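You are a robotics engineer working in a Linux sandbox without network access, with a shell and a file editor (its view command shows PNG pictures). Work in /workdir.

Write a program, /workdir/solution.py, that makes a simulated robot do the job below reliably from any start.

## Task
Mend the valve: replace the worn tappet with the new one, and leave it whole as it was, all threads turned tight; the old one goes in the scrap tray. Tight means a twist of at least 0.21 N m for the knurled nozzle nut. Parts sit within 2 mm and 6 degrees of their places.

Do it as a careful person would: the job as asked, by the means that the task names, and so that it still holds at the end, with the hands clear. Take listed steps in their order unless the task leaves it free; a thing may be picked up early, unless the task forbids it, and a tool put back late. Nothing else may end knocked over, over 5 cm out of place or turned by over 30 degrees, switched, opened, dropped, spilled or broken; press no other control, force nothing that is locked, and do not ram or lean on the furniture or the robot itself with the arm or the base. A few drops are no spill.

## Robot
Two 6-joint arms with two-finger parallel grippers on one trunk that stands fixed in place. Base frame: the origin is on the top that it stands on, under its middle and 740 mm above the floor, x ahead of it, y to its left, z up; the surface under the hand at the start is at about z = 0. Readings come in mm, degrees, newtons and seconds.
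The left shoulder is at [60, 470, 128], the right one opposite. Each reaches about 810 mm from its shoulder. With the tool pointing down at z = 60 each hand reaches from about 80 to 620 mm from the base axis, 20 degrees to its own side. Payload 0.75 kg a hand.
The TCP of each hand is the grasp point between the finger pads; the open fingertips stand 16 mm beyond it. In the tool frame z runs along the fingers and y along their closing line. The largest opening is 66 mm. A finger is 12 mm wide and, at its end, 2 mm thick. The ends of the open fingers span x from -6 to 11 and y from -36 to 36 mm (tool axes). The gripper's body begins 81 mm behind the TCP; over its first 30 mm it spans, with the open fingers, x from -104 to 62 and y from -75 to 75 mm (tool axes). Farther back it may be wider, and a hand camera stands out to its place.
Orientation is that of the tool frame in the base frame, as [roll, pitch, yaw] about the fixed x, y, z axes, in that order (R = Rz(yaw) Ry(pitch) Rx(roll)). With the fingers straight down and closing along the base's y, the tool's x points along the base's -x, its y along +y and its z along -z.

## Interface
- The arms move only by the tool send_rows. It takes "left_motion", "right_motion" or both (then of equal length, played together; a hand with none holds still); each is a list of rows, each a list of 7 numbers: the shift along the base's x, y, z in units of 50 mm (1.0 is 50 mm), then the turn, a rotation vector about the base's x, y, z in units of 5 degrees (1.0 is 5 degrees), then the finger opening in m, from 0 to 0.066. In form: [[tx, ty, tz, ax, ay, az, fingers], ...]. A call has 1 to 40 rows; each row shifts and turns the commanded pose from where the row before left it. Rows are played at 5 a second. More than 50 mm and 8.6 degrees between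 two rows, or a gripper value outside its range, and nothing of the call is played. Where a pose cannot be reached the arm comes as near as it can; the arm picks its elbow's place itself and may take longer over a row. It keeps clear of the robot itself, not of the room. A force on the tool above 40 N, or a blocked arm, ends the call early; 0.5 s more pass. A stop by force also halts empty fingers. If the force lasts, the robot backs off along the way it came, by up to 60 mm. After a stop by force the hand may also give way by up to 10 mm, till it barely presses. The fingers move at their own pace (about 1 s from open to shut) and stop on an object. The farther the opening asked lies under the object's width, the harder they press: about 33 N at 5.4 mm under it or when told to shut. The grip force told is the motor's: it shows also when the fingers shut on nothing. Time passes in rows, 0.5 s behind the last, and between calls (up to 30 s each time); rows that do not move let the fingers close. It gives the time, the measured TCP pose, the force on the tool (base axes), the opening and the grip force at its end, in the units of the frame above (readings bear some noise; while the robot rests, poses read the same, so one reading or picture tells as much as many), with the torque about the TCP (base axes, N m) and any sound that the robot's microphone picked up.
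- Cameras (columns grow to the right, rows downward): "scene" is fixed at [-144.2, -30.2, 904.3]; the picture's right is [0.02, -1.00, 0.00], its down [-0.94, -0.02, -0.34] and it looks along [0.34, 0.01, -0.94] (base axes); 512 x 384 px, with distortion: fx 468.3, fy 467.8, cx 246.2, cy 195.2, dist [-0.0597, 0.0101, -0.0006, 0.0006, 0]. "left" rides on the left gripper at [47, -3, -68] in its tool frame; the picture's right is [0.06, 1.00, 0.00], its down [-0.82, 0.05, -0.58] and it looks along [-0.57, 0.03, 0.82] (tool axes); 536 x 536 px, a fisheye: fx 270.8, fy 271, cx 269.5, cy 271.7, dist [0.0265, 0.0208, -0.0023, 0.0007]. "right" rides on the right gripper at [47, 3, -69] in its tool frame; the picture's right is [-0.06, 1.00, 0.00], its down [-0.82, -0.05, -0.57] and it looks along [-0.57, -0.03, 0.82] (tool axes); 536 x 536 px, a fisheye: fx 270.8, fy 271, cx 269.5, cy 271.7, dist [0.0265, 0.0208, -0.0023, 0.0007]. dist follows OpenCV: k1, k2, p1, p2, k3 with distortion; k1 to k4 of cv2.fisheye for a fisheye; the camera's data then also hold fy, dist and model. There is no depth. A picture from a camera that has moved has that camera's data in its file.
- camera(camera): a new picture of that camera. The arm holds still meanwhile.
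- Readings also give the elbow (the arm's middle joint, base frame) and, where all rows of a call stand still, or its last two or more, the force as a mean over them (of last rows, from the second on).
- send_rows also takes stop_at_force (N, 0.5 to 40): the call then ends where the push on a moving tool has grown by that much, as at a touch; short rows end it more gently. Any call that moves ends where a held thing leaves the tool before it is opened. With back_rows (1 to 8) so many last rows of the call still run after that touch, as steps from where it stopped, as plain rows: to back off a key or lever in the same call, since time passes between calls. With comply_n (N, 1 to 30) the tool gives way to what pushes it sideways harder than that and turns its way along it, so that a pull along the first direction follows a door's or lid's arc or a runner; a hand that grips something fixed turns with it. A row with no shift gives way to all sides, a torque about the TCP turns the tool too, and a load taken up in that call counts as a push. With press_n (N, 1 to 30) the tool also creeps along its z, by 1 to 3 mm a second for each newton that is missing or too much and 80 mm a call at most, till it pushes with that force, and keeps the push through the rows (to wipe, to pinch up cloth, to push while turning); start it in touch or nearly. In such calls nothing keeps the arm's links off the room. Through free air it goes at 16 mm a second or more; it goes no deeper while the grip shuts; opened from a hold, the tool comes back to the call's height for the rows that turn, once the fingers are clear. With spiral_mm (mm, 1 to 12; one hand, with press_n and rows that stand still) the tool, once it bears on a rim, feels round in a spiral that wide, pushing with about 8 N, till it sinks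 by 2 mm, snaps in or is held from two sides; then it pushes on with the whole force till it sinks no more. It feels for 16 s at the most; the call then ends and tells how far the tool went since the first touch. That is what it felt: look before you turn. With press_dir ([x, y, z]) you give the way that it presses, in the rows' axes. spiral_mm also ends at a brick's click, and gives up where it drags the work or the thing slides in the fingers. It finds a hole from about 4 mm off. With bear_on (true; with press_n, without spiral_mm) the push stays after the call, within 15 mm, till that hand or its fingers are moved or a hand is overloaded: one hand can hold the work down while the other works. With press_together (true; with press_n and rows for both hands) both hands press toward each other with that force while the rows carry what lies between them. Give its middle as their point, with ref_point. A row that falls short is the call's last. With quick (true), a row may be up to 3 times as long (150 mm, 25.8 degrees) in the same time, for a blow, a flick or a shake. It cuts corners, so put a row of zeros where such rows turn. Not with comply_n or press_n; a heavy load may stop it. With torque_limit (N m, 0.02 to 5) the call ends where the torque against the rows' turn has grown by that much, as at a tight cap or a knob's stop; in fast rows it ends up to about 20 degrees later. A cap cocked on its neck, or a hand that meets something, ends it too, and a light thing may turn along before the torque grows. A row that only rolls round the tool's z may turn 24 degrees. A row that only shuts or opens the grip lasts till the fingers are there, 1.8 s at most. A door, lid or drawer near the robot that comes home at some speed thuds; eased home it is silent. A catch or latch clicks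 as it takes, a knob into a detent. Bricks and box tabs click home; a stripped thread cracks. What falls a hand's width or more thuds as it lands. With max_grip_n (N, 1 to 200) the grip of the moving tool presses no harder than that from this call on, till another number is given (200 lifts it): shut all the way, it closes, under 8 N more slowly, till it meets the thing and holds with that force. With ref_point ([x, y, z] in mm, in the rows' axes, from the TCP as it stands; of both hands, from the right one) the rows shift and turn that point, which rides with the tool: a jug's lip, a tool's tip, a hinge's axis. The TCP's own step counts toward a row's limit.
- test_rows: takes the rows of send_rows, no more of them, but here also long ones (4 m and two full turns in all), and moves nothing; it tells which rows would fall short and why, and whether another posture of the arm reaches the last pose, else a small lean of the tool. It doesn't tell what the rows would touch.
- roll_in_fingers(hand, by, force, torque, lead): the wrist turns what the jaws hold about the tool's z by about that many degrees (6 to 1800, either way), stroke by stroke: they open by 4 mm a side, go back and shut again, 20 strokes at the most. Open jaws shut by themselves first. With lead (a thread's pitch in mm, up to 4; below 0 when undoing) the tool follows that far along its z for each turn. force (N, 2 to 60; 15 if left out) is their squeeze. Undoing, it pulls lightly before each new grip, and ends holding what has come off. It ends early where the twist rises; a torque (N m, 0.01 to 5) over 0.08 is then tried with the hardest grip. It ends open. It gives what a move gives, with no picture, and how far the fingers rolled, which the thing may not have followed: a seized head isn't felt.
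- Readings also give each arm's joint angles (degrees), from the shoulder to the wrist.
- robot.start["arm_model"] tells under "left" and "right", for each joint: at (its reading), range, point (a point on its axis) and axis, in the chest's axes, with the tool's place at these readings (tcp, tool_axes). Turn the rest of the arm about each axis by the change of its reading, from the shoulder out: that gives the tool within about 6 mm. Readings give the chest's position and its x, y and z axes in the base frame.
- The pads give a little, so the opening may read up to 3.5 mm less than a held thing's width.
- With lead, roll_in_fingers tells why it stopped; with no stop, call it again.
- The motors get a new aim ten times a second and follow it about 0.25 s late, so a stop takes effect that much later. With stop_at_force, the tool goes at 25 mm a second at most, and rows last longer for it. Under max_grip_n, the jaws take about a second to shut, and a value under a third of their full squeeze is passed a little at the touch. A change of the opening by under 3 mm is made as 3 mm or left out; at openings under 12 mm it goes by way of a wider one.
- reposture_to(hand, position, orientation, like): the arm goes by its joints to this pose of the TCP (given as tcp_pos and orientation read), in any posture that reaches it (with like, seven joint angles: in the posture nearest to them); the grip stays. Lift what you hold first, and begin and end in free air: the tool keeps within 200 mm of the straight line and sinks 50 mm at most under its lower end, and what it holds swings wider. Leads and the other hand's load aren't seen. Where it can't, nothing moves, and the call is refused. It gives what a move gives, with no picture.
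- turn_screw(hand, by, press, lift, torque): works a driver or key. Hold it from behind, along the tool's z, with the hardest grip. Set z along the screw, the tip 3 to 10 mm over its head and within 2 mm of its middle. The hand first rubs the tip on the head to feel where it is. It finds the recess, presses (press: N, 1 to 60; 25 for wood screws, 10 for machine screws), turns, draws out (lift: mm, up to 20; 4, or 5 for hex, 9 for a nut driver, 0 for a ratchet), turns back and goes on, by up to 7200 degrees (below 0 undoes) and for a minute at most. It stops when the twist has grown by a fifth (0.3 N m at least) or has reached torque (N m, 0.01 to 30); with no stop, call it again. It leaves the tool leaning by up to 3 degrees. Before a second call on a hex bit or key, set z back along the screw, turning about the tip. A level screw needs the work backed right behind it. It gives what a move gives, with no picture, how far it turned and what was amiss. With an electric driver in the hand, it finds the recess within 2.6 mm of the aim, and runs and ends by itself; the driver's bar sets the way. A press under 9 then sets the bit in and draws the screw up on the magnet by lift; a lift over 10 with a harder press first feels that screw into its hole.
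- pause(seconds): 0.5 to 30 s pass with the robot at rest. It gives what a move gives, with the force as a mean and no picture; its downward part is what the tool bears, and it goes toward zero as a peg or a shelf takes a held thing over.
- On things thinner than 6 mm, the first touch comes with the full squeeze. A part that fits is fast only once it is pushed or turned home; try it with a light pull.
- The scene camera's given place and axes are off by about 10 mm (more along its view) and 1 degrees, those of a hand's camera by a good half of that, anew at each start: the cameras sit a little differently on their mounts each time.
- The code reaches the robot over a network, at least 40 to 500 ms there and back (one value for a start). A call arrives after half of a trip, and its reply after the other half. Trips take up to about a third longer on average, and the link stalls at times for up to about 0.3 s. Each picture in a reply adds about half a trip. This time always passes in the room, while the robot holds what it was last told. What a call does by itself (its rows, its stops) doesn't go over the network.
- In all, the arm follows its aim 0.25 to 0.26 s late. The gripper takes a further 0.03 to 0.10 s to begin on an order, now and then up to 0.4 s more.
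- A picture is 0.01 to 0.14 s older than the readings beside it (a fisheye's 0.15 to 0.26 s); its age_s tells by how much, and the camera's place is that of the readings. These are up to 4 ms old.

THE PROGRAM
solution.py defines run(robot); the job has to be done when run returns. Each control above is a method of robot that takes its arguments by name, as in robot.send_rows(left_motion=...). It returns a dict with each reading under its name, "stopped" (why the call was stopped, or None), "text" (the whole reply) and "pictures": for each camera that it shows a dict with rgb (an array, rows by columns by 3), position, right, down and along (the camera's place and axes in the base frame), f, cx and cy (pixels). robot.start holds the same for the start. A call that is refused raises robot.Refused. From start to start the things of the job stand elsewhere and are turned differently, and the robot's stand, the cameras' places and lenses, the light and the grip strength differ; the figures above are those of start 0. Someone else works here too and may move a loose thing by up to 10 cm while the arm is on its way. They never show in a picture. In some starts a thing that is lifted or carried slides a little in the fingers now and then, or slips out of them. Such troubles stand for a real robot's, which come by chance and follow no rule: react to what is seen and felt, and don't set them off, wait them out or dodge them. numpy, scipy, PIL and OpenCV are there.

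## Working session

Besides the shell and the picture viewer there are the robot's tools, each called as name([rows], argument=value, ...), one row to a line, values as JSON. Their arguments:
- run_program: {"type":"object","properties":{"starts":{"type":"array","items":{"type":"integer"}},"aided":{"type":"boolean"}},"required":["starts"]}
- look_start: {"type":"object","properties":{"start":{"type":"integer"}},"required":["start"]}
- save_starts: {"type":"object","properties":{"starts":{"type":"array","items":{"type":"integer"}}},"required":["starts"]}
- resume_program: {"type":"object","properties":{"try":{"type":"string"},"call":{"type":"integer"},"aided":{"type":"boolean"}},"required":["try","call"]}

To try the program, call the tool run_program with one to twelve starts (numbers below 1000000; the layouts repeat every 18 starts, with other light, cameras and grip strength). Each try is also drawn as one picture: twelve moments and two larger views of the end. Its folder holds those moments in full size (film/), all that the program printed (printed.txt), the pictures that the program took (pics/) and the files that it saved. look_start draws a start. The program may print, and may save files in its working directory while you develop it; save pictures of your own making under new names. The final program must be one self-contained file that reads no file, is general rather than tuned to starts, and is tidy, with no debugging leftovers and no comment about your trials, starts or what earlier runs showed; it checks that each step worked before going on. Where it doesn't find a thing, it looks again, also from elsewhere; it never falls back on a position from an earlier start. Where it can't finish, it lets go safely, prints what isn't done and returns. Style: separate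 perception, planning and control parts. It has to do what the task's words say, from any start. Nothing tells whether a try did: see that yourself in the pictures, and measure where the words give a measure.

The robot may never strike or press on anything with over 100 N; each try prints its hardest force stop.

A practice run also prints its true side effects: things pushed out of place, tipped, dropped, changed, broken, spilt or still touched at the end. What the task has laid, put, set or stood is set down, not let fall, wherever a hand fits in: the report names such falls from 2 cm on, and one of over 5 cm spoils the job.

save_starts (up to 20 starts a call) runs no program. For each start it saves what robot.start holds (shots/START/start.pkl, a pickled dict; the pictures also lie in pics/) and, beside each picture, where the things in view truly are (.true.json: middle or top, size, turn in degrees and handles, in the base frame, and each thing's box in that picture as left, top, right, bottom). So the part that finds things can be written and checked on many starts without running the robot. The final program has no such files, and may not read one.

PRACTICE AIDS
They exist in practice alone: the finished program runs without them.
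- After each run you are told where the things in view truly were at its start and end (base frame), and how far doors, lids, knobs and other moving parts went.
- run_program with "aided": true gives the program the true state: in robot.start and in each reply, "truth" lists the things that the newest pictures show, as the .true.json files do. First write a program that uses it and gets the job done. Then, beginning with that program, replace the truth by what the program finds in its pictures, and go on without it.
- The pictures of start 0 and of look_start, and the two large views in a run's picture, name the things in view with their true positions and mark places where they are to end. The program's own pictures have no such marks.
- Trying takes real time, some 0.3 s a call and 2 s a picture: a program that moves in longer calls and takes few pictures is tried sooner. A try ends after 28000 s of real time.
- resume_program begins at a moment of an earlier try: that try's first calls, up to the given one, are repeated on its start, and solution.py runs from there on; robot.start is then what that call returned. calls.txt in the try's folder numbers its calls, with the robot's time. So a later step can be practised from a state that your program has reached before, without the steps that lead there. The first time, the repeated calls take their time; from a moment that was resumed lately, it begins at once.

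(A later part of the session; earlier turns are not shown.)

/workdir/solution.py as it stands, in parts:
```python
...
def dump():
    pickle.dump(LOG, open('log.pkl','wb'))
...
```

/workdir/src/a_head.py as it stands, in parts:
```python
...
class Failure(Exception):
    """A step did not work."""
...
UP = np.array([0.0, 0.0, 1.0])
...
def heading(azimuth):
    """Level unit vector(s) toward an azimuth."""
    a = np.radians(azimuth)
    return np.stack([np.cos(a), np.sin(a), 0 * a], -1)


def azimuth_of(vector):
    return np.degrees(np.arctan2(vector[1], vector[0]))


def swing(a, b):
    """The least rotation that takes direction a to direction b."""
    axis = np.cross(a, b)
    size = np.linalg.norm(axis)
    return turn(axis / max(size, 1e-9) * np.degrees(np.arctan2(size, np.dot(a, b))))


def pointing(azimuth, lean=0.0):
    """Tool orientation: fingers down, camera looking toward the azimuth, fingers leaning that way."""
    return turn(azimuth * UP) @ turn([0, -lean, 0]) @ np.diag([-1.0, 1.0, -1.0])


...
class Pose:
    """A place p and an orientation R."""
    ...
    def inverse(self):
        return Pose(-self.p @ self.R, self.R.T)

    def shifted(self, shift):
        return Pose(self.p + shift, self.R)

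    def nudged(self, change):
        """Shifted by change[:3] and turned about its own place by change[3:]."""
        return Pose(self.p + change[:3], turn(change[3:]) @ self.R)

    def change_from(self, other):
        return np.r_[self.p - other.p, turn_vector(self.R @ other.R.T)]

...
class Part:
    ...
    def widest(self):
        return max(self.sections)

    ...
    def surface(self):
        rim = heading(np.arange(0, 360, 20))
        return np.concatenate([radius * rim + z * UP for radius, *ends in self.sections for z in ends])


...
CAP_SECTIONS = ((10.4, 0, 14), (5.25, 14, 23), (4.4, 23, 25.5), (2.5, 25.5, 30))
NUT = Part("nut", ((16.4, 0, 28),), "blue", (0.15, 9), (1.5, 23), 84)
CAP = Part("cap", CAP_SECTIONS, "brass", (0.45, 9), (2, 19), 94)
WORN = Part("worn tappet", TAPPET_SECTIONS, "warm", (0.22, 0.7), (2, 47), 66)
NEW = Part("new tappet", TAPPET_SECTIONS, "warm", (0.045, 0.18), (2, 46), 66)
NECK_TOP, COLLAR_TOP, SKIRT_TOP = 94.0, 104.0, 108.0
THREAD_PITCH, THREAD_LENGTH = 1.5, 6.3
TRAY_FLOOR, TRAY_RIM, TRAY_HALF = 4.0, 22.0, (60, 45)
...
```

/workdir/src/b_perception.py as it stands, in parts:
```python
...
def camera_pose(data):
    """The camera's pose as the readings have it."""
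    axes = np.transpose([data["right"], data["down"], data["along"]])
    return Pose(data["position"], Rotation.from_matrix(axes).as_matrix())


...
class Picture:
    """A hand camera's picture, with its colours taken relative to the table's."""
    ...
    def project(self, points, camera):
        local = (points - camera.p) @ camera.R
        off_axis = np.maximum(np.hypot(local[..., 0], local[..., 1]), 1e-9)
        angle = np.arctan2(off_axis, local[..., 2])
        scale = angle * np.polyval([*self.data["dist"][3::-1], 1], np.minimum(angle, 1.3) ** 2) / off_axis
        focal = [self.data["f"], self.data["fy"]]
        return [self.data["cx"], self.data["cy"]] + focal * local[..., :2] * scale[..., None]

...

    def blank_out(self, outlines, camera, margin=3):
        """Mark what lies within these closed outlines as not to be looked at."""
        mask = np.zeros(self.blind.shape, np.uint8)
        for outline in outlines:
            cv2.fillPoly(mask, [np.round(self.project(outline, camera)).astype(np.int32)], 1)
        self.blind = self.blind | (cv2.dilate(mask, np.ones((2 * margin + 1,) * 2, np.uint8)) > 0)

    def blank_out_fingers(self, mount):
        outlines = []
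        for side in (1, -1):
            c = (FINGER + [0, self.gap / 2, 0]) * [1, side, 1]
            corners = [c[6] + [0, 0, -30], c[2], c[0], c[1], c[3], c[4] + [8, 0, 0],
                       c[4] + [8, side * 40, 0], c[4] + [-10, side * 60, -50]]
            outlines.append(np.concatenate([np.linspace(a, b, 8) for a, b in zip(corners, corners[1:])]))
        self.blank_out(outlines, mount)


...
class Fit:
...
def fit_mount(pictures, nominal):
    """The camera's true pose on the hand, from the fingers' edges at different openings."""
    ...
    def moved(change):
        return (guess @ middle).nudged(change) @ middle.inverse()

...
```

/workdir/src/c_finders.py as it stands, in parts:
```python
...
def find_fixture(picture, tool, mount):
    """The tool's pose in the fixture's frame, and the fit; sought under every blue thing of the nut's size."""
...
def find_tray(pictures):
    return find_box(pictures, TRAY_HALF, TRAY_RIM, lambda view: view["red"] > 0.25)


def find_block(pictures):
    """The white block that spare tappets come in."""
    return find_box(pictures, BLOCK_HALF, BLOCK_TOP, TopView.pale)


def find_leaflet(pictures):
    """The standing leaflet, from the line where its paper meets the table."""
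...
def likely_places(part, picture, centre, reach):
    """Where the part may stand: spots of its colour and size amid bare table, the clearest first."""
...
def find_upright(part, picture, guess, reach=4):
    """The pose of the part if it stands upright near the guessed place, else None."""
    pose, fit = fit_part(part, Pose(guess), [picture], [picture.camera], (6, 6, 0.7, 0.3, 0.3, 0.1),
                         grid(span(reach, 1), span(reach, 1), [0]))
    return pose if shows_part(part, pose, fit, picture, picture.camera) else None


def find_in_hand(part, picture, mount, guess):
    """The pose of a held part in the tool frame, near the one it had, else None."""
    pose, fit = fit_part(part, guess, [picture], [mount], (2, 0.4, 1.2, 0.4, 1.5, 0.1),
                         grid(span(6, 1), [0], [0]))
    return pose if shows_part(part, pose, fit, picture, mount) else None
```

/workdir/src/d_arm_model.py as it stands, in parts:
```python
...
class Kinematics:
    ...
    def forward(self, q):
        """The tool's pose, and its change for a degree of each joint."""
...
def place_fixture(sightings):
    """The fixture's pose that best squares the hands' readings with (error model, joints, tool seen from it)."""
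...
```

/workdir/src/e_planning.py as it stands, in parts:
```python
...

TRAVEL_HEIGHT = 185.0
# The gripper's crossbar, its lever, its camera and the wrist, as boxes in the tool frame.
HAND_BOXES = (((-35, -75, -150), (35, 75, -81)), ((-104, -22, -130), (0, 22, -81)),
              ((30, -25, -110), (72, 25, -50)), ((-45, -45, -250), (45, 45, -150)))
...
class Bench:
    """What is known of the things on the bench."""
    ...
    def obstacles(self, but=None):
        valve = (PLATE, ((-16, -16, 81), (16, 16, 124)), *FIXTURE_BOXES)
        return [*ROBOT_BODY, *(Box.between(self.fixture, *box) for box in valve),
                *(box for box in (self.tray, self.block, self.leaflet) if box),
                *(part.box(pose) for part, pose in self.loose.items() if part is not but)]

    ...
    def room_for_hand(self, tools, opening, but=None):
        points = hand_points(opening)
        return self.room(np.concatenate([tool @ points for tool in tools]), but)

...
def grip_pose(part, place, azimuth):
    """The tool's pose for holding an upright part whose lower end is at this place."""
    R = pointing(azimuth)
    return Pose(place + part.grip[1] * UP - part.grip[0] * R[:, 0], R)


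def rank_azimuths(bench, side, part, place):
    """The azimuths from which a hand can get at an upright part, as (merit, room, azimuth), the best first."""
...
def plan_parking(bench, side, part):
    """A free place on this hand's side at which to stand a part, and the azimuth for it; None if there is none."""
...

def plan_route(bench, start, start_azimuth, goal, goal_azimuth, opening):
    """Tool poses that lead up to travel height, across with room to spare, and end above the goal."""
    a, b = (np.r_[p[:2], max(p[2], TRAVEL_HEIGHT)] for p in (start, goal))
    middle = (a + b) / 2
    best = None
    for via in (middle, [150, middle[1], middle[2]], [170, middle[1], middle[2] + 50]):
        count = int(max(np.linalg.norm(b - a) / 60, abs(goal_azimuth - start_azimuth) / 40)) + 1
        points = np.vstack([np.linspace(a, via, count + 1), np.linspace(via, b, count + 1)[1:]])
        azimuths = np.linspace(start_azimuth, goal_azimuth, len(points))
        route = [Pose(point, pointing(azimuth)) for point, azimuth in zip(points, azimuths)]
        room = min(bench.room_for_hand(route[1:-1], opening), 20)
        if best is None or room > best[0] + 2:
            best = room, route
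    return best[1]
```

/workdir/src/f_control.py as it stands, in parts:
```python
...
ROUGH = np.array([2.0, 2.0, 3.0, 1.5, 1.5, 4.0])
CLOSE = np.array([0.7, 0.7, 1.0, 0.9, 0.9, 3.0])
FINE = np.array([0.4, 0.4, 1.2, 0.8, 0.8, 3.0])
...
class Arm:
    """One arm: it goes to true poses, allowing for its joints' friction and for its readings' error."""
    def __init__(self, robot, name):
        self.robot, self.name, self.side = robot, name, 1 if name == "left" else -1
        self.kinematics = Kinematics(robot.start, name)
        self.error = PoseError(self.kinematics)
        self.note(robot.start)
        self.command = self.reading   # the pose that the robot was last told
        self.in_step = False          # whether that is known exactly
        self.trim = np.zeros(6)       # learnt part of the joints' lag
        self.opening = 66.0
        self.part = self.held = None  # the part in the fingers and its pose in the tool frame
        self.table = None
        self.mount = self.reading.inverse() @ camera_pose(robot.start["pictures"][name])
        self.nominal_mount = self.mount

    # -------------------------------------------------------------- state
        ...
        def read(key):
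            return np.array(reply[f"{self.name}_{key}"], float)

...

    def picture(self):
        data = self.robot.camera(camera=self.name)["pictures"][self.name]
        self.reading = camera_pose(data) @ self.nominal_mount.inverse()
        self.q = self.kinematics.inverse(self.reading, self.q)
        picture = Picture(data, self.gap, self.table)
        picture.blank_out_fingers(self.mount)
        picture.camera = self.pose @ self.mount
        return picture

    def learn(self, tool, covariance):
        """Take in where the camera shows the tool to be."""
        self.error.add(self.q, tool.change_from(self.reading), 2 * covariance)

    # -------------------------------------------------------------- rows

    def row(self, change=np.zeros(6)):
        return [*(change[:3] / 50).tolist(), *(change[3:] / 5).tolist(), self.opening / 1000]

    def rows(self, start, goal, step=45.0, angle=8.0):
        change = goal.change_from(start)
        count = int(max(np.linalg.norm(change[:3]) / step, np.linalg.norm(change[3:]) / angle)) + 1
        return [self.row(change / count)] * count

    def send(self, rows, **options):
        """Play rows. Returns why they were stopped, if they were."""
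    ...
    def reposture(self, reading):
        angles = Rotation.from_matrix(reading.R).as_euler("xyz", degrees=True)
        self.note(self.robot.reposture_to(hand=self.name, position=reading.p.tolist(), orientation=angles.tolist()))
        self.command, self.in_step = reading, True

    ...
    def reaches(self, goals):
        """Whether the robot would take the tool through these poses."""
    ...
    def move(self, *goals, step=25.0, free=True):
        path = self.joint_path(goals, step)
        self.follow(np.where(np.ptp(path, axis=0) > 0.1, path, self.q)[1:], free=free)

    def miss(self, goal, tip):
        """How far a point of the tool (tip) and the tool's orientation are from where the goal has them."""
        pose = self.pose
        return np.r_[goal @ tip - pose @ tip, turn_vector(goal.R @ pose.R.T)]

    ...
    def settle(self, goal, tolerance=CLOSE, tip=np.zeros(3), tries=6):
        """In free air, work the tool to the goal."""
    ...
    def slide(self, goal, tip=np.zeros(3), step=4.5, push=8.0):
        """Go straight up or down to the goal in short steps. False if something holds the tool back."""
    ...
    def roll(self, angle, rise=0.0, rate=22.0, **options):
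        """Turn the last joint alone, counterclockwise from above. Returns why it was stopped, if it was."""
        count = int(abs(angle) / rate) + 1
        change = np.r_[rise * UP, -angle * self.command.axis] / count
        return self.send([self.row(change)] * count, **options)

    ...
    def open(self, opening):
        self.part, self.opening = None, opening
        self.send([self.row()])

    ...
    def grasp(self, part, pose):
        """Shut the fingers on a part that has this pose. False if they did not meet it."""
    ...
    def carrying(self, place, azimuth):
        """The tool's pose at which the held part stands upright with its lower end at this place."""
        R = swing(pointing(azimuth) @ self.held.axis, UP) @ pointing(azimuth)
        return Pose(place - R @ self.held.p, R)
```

```bash
cd /workdir; python3 - <<'E'
p='/workdir/src/a_head.py'; s=open(p).read()
s=s.replace('(0.15, 9), (1.5, 23), 84)','(0.15, 9), (0, 23), 84)')
open(p,'w').write(s)
p='/workdir/src/b_perception.py'; s=open(p).read()
a=s.index('    def blank_out(self'); b=s.index('    def blank_out_fingers')
s=s[:a]+'''    def blank_out(self, outlines):
        """Mark what lies within these closed outlines, in pixels, as not to be looked at."""
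        mask = np.zeros(self.blind.shape, np.uint8)
        for outline in outlines:
            cv2.fillPoly(mask, [np.round(outline).astype(np.int32)], 1)
        self.blind = self.blind | (cv2.dilate(mask, np.ones((7, 7), np.uint8)) > 0)

    def blank_out_part(self, part, held, mount):
        self.blank_out([cv2.convexHull(self.project(held @ part.surface(), mount).astype(np.float32))])

'''+s[b:]
s=s.replace("self.blank_out(outlines, mount)","self.blank_out(self.project(outline, mount) for outline in outlines)")
open(p,'w').write(s)
p='/workdir/src/f_control.py'; s=open(p).read()
a=s.index('    def picture(self)'); b=s.index('    def learn')
s=s[:a]+'''    def picture(self):
        """A new picture. Its camera data also give a fresher reading than the last move did."""
        data = self.robot.camera(camera=self.name)["pictures"][self.name]
        if self.nominal_mount:
            self.reading = camera_pose(data) @ self.nominal_mount.inverse()
            self.q = self.kinematics.inverse(self.reading, self.q)
        return Picture(data, self.gap, self.table)

    def calibrate(self):
        """Find out how the camera sits on the hand. Returns its last picture, or None if that failed."""
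        pictures = []
        for opening in (25, 66):
            self.open(opening)
            pictures.insert(0, self.picture())
        nominal = self.reading.inverse() @ camera_pose(pictures[0].data)
        self.mount = fit_mount(pictures, nominal)
        if not self.mount:
            return None
        self.nominal_mount, self.table = nominal, pictures[0].table
        pictures[0].blank_out_fingers(self.mount)
        return pictures[0]

'''+s[b:]
s=s.replace('''        self.table = None
        self.mount = self.reading.inverse() @ camera_pose(robot.start["pictures"][name])
        self.nominal_mount = self.mount
''','''        self.mount = self.nominal_mount = None  # the camera on the hand: as it sits, and as the readings have it
        self.table = None             # the table's colour in this camera
''')
open(p,'w').write(s)
p='/workdir/src/e_planning.py'; s=open(p).read()
s=s.replace("for box in (self.tray, self.block, self.leaflet) if box),","for box in (self.tray, self.block, self.leaflet) if box and box is not but),")
s=s.replace('''def plan_route(''','''def rank_scrap_poses(bench, held):
    """Ways to set a held tappet down in the tray, leaning so that it lies down, as (azimuth, tool pose)."""
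    options = []
    for azimuth in range(-60, 91, 30):
        R = pointing(azimuth, SCRAP_LEAN)
        R = swing(R @ held.axis, -R[:, 2]) @ R
        lower_end = bench.tray.pose.p * [1, 1, 0] + 18 * heading(azimuth) + (TRAY_FLOOR + 2.5) * UP
        tool = Pose(lower_end - R @ held.p, R)
        room = bench.room_for_hand([tool, tool.shifted(50 * UP)], 40, bench.tray)
        options.append((min(room, 25) - 0.02 * abs(azimuth - 45), azimuth, tool))
    return [option[1:] for option in sorted(options, key=lambda option: -option[0])]


def plan_route(''')
s=s.replace("TRAVEL_HEIGHT = 185.0\n","TRAVEL_HEIGHT = 185.0\nSCRAP_LEAN = 42.0\n")
open(p,'w').write(s)
E
cat > src/g_job.py <<'E'


# ========================================================================= The job

# Places from which a hand looks over its side of the bench: (x, y, z, azimuth) for the left one.
LOOKOUTS = ((150, 130, 290, 0), (200, 70, 270, -50), (120, 260, 270, 0), (210, 220, 260, -100), (110, 120, 270, 50))
REST = (200, 300, 260)
STROKE = 165.0
RUNNING_TWIST, TIGHT_TWIST = 0.25, 0.40  # N m; the second includes the wrist's own friction
NUT_OPENING = 43.0
# Sideways offsets that are tried in turn when a part does not go on.
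OFFSETS = [np.zeros(3)] * 2 + [size * heading(a) for size in (1.5, 3.0) for a in (0, 180, 90, 270)]


class Job:
    def __init__(self, robot):
        self.arms = self.left, self.right = Arm(robot, "left"), Arm(robot, "right")
        self.bench = None
        self.working = None  # the arm that is not at rest
        self.nut_home = True

    # -------------------------------------------------------------- getting about

    def travel(self, arm, goal, azimuth):
        """Take a hand over everything to the goal. The other hand makes way first."""
        if self.working not in (None, arm):
            self.rest(self.working)
        self.working = arm
        route = plan_route(self.bench, arm.pose.p, arm.azimuth, goal.p, azimuth, arm.gap)
        if not arm.in_step:
            arm.move(route[0])
            arm.reposture(arm.reading)
        arm.move(*route, goal)

    def rest(self, arm):
        self.travel(arm, Pose(np.multiply(REST, [1, arm.side, 1]), pointing(0)), 0)
        self.working = None

    def over_valve(self, height, azimuth):
        return Pose(self.bench.fixture.p + height * UP, pointing(azimuth))

    # -------------------------------------------------------------- looking

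    def look(self, arm):
        """Take a picture, and learn from it where the hand truly is and how it holds its part."""
        picture = arm.picture()
        picture.blank_out_fingers(arm.mount)
        if arm.part:
            arm.held = find_in_hand(arm.part, picture, arm.mount, arm.held) or arm.held
            picture.blank_out_part(arm.part, arm.held, arm.mount)
        fit = fit_tool(picture, arm.pose, arm.mount, self.bench.fixture, self.nut_home, 6)
        if fit.sound:
            arm.learn(arm.pose.nudged(fit.change), fit.covariance)
        picture.camera = arm.pose @ arm.mount
        return picture

    def first_sight(self, arm):
        """Calibrate a hand's camera and find the fixture with it."""
        for x, y, z, azimuth in LOOKOUTS:
            arm.move(Pose((x, arm.side * y, z), pointing(arm.side * azimuth)))
            picture = arm.calibrate()
            found = picture and find_fixture(picture, arm.reading, arm.mount)
            if found:
                return picture, *found
        raise Failure(f"the {arm.name} hand cannot find the valve")

    def survey(self):
        """Look the bench over with both hands."""
        for arm in self.arms:
            above = Pose((*arm.pose.p[:2], 300), arm.pose.R)
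            arm.move(above, Pose((200, arm.side * 260, 300), above.R))
            arm.reposture(Pose((190, arm.side * 260, 300), pointing(0)))
        sights = []
        for arm in self.arms:
            sights.append((arm.q, *self.first_sight(arm)))
            sights[-1] = (arm.q, *sights[-1][1:])
            arm.move(Pose(np.multiply(REST, [1, arm.side, 1]), pointing(0)))
        fixture = place_fixture([(arm.error, q, seen) for arm, (q, _, seen, _) in zip(self.arms, sights)])
        bench = self.bench = Bench(fixture)
        for arm, (q, picture, seen, fit) in zip(self.arms, sights):
            arm.error.add(q, (fixture @ seen).change_from(arm.kinematics.forward(q)[0]), 2 * fit.covariance)
            picture.camera = fixture @ seen @ arm.mount
            bench.pictures.append(picture)
        bench.tray, bench.block = find_tray(bench.pictures), find_block(bench.pictures)
        bench.leaflet = find_leaflet(bench.pictures)
        if not any(self.spot(NEW, picture) for picture in bench.pictures):
            self.search(NEW)

    def spot(self, part, picture):
        """Whether the picture shows the part standing on the table; if so, its pose is noted."""
        last = self.bench.loose.get(part)
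        places = [last.p] if last else []
        places += [place for place in likely_places(part, picture, (150, 0), (200, 380))[:12]
                   if self.bench.room(np.array([place + 5 * UP, place + part.widest[2] * UP]), part) > 3]
        for place in places[:5]:
            pose = find_upright(part, picture, place)
            if pose:
                self.bench.loose[part] = Pose(pose.p * [1, 1, 0])
                return True
        return False

    def look_around(self, arms):
        """Pictures from one lookout after another."""
        for lookouts in (LOOKOUTS[:2], LOOKOUTS[2:]):
            for arm in arms:
                for x, y, z, azimuth in lookouts:
                    self.travel(arm, Pose((x, arm.side * y, z), pointing(arm.side * azimuth)), arm.side * azimuth)
                    yield self.look(arm)

    def search(self, part):
        last = self.bench.loose.pop(part, None)
        arms = self.arms[::-1] if last and last.p[1] < 0 else self.arms
        if not any(self.spot(part, picture) for picture in self.look_around(arms)):
            raise Failure(f"the {part.name} is nowhere to be seen")

    # -------------------------------------------------------------- picking up and putting down

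    def fetch(self, part):
        """Pick a part up from the table. Returns the arm that holds it."""
        for _ in range(8):
            if part not in self.bench.loose:
                self.search(part)
            place = self.bench.loose[part].p
            arm = self.left if place[1] > self.bench.fixture.p[1] - 60 else self.right
            if self.pick(arm, part):
                return arm
        raise Failure(f"the {part.name} cannot be picked up")

    def pick(self, arm, part):
        """One try at picking up a standing part, looking again on the way down in case it has been moved."""
        loose = self.bench.loose
        planned = loose[part].p
        arm.open(part.opening)
        for _, room, azimuth in rank_azimuths(self.bench, arm.side, part, planned):
            grip = grip_pose(part, planned, azimuth)
            route = plan_route(self.bench, arm.pose.p, arm.azimuth, grip.p, azimuth, arm.gap)
            if room > 2 and arm.reaches([*route, grip]):
                break
        else:
            raise Failure(f"no hand can get at the {part.name}")
        self.travel(arm, grip.shifted(120 * UP), azimuth)
        for rise in (35, 0):
            if not self.spot(part, self.look(arm)):
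                self.search(part)
                return False
            if np.linalg.norm(loose[part].p - planned) > 12:
                return False
            goal = grip_pose(part, loose[part].p, azimuth).shifted(rise * UP)
            arm.move(goal, step=15)
            arm.settle(goal, ROUGH if rise else CLOSE)
        if not arm.grasp(part, loose[part]):
            arm.open(part.opening)
            return False
        del loose[part]
        arm.move(arm.pose.shifted(25 * UP), step=12)
        self.look(arm)
        return True

    def park(self, arm):
        """Stand the held part on a free place of the table."""
        part = arm.part
        plan = plan_parking(self.bench, arm.side, part)
        if not plan:
            raise Failure(f"there is no free place for the {part.name}")
        place, azimuth = plan
        self.travel(arm, arm.carrying(place + 45 * UP, azimuth), azimuth)
        self.look(arm)
        arm.move(arm.carrying(place + 8 * UP, azimuth), step=12)
        arm.settle(arm.carrying(place + 6 * UP, azimuth), ROUGH, arm.held.p)
        arm.slide(arm.carrying(place - 3 * UP, azimuth), arm.held.p, 4, 4)
        self.bench.loose[part] = Pose(arm.pose @ arm.held.p * [1, 1, 0])
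        arm.open(part.opening)
        arm.move(arm.pose.shifted(45 * UP), step=15)
        if not self.spot(part, self.look(arm)):
            self.search(part)

    def scrap(self, arm):
        """Lay the held tappet in the tray."""
        bench = self.bench
        tray = None
        if bench.tray:
            self.travel(arm, Pose(bench.tray.pose.p + [40, 0, 220], pointing(0)), 0)
            tray = find_tray([self.look(arm)])
        bench.tray = tray or next(filter(None, (find_tray([picture]) for picture in self.look_around([arm]))), None)
        if not bench.tray:
            raise Failure("the scrap tray is nowhere to be seen")
        for azimuth, tool in rank_scrap_poses(bench, arm.held):
            above = Pose(tool.p + 120 * UP, pointing(azimuth))
            if arm.reaches([above, tool.shifted(60 * UP), tool]):
                break
        else:
            raise Failure("the scrap tray is out of reach")
        self.travel(arm, above, azimuth)
        arm.move(tool.shifted(60 * UP), tool.shifted(10 * UP), step=18)
        arm.slide(tool.shifted(-3 * UP), arm.held.p, 4, 4)
        arm.open(40)
        arm.move(tool.shifted(60 * UP), above)
        self.look(arm)

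    # -------------------------------------------------------------- work on the valve

    def take_off(self, arm, part):
        """Lift the cap or the worn tappet off the valve."""
        seat = self.bench.seat(part)
        arm.open(part.opening)
        self.travel(arm, grip_pose(part, seat, 0).shifted(60 * UP), 0)
        self.look(arm)
        arm.move(grip_pose(part, seat, 0).shifted(30 * UP), step=15)
        pose = find_upright(part, self.look(arm), seat, 2) or Pose(seat)
        arm.move(grip_pose(part, pose.p, 0), step=10)
        arm.settle(grip_pose(part, pose.p, 0))
        if not arm.grasp(part, pose):
            raise Failure(f"the {part.name} is not in the valve")
        self.draw_out(arm, 0, 118 if part is CAP else 99)

    def draw_out(self, arm, azimuth, height):
        """Lift the held part along the valve's axis till its lower end is at this height."""
        if not arm.slide(arm.carrying(self.bench.fixture.p + height * UP, azimuth), arm.held.p, 5, 9):
            raise Failure(f"the {arm.part.name} is stuck")

    def put_on(self, arm, azimuth, clear, entry, rest, push):
        """Lower the held part along the valve's axis: from above all that is there, past the entry, to rest."""
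        def goal(height, offset=0):
            return arm.carrying(self.bench.fixture.p + offset + height * UP, azimuth)

        self.travel(arm, goal(clear + 14), azimuth)
        self.look(arm)
        arm.settle(goal(clear + 4), CLOSE, arm.held.p)
        arm.slide(goal(entry + 4), arm.held.p, 5, 5)
        for offset in OFFSETS:
            self.look(arm)
            arm.settle(goal(entry + 4, offset), FINE, arm.held.p)
            arm.slide(goal(rest - 2.5, offset), arm.held.p, 4.5, push)
            if (arm.pose @ arm.held.p)[2] < rest + 2.5:
                return
            arm.slide(goal(entry + 4, offset), arm.held.p)
        raise Failure(f"the {arm.part.name} does not go on")

    def let_go(self, arm):
        arm.open(arm.part.opening)
        arm.move(arm.pose.shifted(35 * UP), step=12)
        return self.look(arm)

    def grip_nut(self, arm, azimuth, height):
        """With open fingers round the nut, turn to the azimuth and take hold of it."""
        place = self.bench.fixture.p + height * UP
        arm.roll(azimuth - arm.azimuth)
        arm.settle(grip_pose(NUT, place, azimuth), tries=4)
        if not arm.grasp(NUT, Pose(place)):
            raise Failure("the nut is not on the valve")

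    def unscrew(self, arm):
        low, high = sorted((-85 * arm.side, 80 * arm.side))
        rise = THREAD_PITCH * STROKE / 360
        arm.open(NUT_OPENING)
        self.travel(arm, self.over_valve(150, high), high)
        self.look(arm)
        arm.move(self.over_valve(145, 0), self.over_valve(140, low))
        self.look(arm)
        arm.move(self.over_valve(112, low), step=10)
        self.nut_home = False
        for stroke in range(20):
            self.grip_nut(arm, low, NUT.seat + min(stroke * rise, THREAD_LENGTH))
            arm.roll(STROKE, rise, 12)
            if stroke * rise > THREAD_LENGTH - 0.5:
                start = arm.pose
                if arm.slide(start.shifted(9 * UP), push=6):
                    return self.draw_out(arm, high, 128)
                arm.slide(start, push=5)
            arm.open(NUT_OPENING)
        raise Failure("the nut does not come off")

    def screw_on(self, arm):
        low, high = sorted((-85 * arm.side, 80 * arm.side))
        sink, height = THREAD_PITCH * STROKE / 360, NUT.seat + THREAD_LENGTH
        self.put_on(arm, high, 124, SKIRT_TOP, height, 9)
        for stroke in range(16):
            stopped = arm.roll(-STROKE, -sink - (3 if 0 < stroke < 3 else 0), 8, torque_limit=RUNNING_TWIST)
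            arm.open(NUT_OPENING)
            height = max(height - sink, NUT.seat)
            if stopped:
                break
            self.grip_nut(arm, high, height)
        else:
            raise Failure("the nut does not tighten")
        self.tighten(arm)

    def tighten(self, arm):
        self.travel(arm, self.over_valve(145, 30), 30)
        self.look(arm)
        arm.move(self.over_valve(112, 30), step=10)
        self.grip_nut(arm, 30, NUT.seat)
        for _ in range(25):
            arm.roll(-2.5)
            arm.send([arm.row()] * 2)
            if arm.twist > TIGHT_TWIST:
                break
        else:
            raise Failure("the nut is not tight")
        self.nut_home = True
        self.let_go(arm)

    # -------------------------------------------------------------- the steps in order

    def run(self):
        self.survey()
        self.unscrew(self.left)
        self.park(self.left)
        self.take_off(self.left, CAP)
        self.park(self.left)
        self.take_off(self.right, WORN)
        self.scrap(self.right)
        arm = self.fetch(NEW)
        self.put_on(arm, -60 * arm.side, NECK_TOP, NECK_TOP, NEW.seat, 7)
        self.let_go(arm)
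        arm = self.fetch(CAP)
        self.put_on(arm, 0, 114, COLLAR_TOP, CAP.seat, 5)
        self.let_go(arm)
        arm = self.fetch(NUT)
        self.screw_on(arm)
        self.rest(arm)


def run(robot):
    job = Job(robot)
    try:
        job.run()
    except Failure as failure:
        print(f"Not done: {failure}.")
E
cat > dev/harness.py <<'E'


# ---- development harness
import pickle, traceback, functools
_LOG = []; _TRUTH = {}; _DATA = []; _DEPTH = [0]; _T = [0, 0]
def say(*a):
    if not _LOG: _LOG.append(open('log.txt', 'w'))
    print(f'{_T[1]:3d} {_T[0]:6.1f} ' + '  ' * _DEPTH[0], *a, file=_LOG[0], flush=True)
_NAMES = {'knurled nozzle nut': 'nut', 'brass nozzle cap': 'cap'}
class _Robot:
    def __init__(s, robot): s.robot = robot; s.start = robot.start; s.Refused = robot.Refused; s.last = robot.start; s.seen(robot.start)
    def seen(s, r):
        if 't' in r: _T[0] = r['t']; s.last = r
        for x in r.get('truth') or []:
            if 'centre' not in x: continue
            n = _NAMES.get(x['name'], x['name']); old = _TRUTH.get(n); _TRUTH[n] = x
            held = [a.part.name for a in _JOB[0].arms if a.part] if _JOB else []
            if old and n not in held and (np.linalg.norm(np.subtract(old['centre'], x['centre'])) > 6 or abs(old['tilt'] - x['tilt']) > 6): say('!! MOVED', n, old['centre'], old['tilt'], '->', x['centre'], x['tilt'])
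        if r.get('stopped'): say('!! STOPPED', r['stopped'][:150])
        ex = {k: v for k, v in r.items() if not k.startswith(('left', 'right', 'chest')) and k not in ('text', 't', 'truth', 'pictures', 'arm_model', 'stopped') and v is not None}
        if ex: say('!! EXTRA', str(ex)[:300])
    def __getattr__(s, name):
        def call(**kw):
            r = getattr(s.robot, name)(**kw); _T[1] += 1; s.seen(r); return r
        return call
_JOB = []
def _true(part):
    x = _TRUTH.get(part.name)
    return (np.array(x['centre']), x['tilt'], x['yaw']) if x else (np.full(3, np.nan), 0, 0)
def _world(p):
    """my frame -> true frame, by the valve's axis"""
    f = _JOB[0].bench.fixture; return f.inverse() @ p + _V[0]
_V = []
def _state(arm):
    r = arm.robot.last; s = f"{arm.name[0]} F{r[arm.name + '_ft_force']} T{arm.twist} gap {arm.gap}"
    if _JOB and _JOB[0].bench and _V:
        p = arm.pose; s += f" tcp{_world(p.p).round(1)} tilt{np.degrees(p.R[:2, 2]).round(1)} az{arm.azimuth:.0f}"
        if arm.part:
            c, t, y = _true(arm.part); e = p @ arm.held
            s += f" | {arm.part.name} low{_world(e.p).round(1)} tilt {e.tilt:.1f} true-est{(c - _world(e @ (arm.part.length / 2 * UP))).round(1)} truetilt {t} yaw {y}"
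    return s
def _wrap(cls, name, after=None, enter=True):
    f = getattr(cls, name)
    @functools.wraps(f)
    def g(self, *a, **k):
        if enter: say(name, *[getattr(x, 'name', x) for x in a if isinstance(x, (Part, Arm, int, float, np.number))]); _DEPTH[0] += 1
        n0 = _T[1]
        try: out = f(self, *a, **k)
        except Exception as e:
            if enter: say('raises', repr(e))
            raise
        finally:
            if enter: _DEPTH[0] -= 1
        if after: after(self, out, _T[1] - n0, *a, **k)
        return out
    setattr(cls, name, g)
def _after_survey(job, *a):
    b = job.bench; t = _TRUTH.get('nut'); _V.append(np.array([*t['centre'][:2], 0]) if t else b.fixture.p)
    say('fixture', b.fixture.p.round(1), azimuth_of(b.fixture.R[:, 0]).round(1), 'true', _V[0], 'tray', b.tray and _world(b.tray.pose.p).round(), 'block', b.block and _world(b.block.pose.p).round(), 'leaflet', b.leaflet and _world(b.leaflet.pose.p).round(), 'new', _world(b.loose[NEW].p).round(1), _true(NEW)[0])
_fit_tool = fit_tool; _LASTFIT = [None]
def fit_tool(*a):
    _LASTFIT[0] = _fit_tool(*a); return _LASTFIT[0]
_fit_part = fit_part
def fit_part(part, guess, *a):
    pose, fit = _fit_part(part, guess, *a); say('  fit', part.name, fit.change.round(1), fit.matched, round(fit.support, 2)); return pose, fit
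def _after_look(job, pic, n, arm):
    f = _LASTFIT[0]; say(f'look #{len(_DATA)}', f.change.round(2), f.matched, round(f.support, 2), _state(arm))
    _DATA.append(dict(data=pic.data, gap=pic.gap, table=arm.table, hand=arm.name, tool=vars(arm.pose), mount=vars(arm.mount), fixture=vars(job.bench.fixture), V=_V[0] if _V else None, part=arm.part and arm.part.name, held=arm.part and vars(arm.held), truth=dict(_TRUTH), nut_home=job.nut_home, call=_T[1], loose={p.name: vars(v) for p, v in job.bench.loose.items()}))
for _n in ('rest', 'search', 'fetch', 'pick', 'park', 'scrap', 'take_off', 'draw_out', 'put_on', 'let_go', 'unscrew', 'screw_on', 'tighten', 'first_sight'):
    if hasattr(Job, _n): _wrap(Job, _n)
_wrap(Job, 'survey', _after_survey)
_wrap(Job, 'look', _after_look, False)
_wrap(Job, 'spot', lambda job, out, n, part, pic: say('spot', part.name, out, *([_world(job.bench.loose[part].p).round(1), _true(part)[:2]] if out and _V else [])), False)
_wrap(Arm, 'settle', lambda arm, out, n, goal, tol=None, tip=np.zeros(3), **k: say('settle', n, arm.miss(goal, tip).round(1), _state(arm)), False)
_wrap(Arm, 'slide', lambda arm, out, n, goal, tip=np.zeros(3), *a, **k: say('slide', out, n, arm.miss(goal, tip).round(1), _state(arm)), False)
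_wrap(Arm, 'move', lambda arm, out, n, *goals, **k: say('move', n, arm.miss(goals[-1], np.zeros(3)).round(1), _state(arm)), False)
_wrap(Arm, 'roll', lambda arm, out, n, angle, *a, **k: say('roll', round(angle), _state(arm)), False)
_wrap(Arm, 'grasp', lambda arm, out, n, *a: say('grasp', out, _state(arm), arm.part and arm.held.p.round(1)), False)
_wrap(Arm, 'reaches', lambda arm, out, n, *a: say('reaches', out), False)
_follow = Arm.follow
def _follow2(arm, path, extra=0.0, free=True):
    out = _follow(arm, path, extra, free)
    if not free and _VERBOSE: say('    step', _state(arm))
    return out
Arm.follow = _follow2; _VERBOSE = True
_init = Job.__init__
def _init2(job, robot): _init(job, robot); _JOB.append(job)
Job.__init__ = _init2
_run = run
def run(robot):
    np.set_printoptions(suppress=True, linewidth=250)
    try: _run(_Robot(robot))
    except Exception: say(traceback.format_exc()); print(traceback.format_exc()[-400:])
    finally:
        say('END', {k: (v['centre'], v['tilt']) for k, v in _TRUTH.items() if k in ('nut', 'cap', 'new tappet', 'worn tappet')})
        pickle.dump(_DATA, open('looks.pkl', 'wb'))
E
cat > dev/mk.sh <<'E'
cd /workdir; cat src/[a-z]_*.py "$@" > solution.py; python3 -c "import ast;ast.parse(open('solution.py').read())"; wc -l solution.py
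E
sh dev/mk.sh dev/harness.py; python3 -m pyflakes solution.py 2>&1 | head
```

```text
1542 solution.py
python3.13: No module named pyflakes
```

run_program(starts=[0], aided=true)

```text
start 0: the program ran to its end; ended at 280 s after 180 calls; force stops 0; side effects: none; picture: runs/023_start0/film.png
truly, at the start (base frame, mm): new tappet middle [193.0, 190.0, 24.0], turned 178.0 degrees; brass nozzle cap middle [145.0, 40.0, 109.0], turned -90.0 degrees; knurled nozzle nut middle [145.0, 40.0, 98.0], turned -90.0 degrees; scrap tray top [135.0, -210.0, 4.0], turned -90.0 degrees; leaflet middle [368.0, -22.0, 133.0], turned -87.0 degrees; tappet block middle [135.0, 240.0, 17.0], turned -90.0 degrees; scrap tray middle [135.0, -210.0, 11.0], turned -90.0 degrees; seal kit carton middle [395.0, 500.0, 43.0], turned -94.0 degrees
truly, at the end (base frame, mm): new tappet middle [193.0, 190.0, 24.0], turned 178.0 degrees; brass nozzle cap middle [145.0, 40.0, 109.0], turned -89.0 degrees; knurled nozzle nut middle [145.0, 40.0, 104.0], turned 3.0 degrees; scrap tray top [135.0, -210.0, 4.0], turned -90.0 degrees; leaflet middle [368.0, -22.0, 133.0], turned -87.0 degrees; tappet block middle [135.0, 240.0, 17.0], turned -90.0 degrees; scrap tray middle [135.0, -210.0, 11.0], turned -90.0 degrees
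Not done: the nut does not come off.
```

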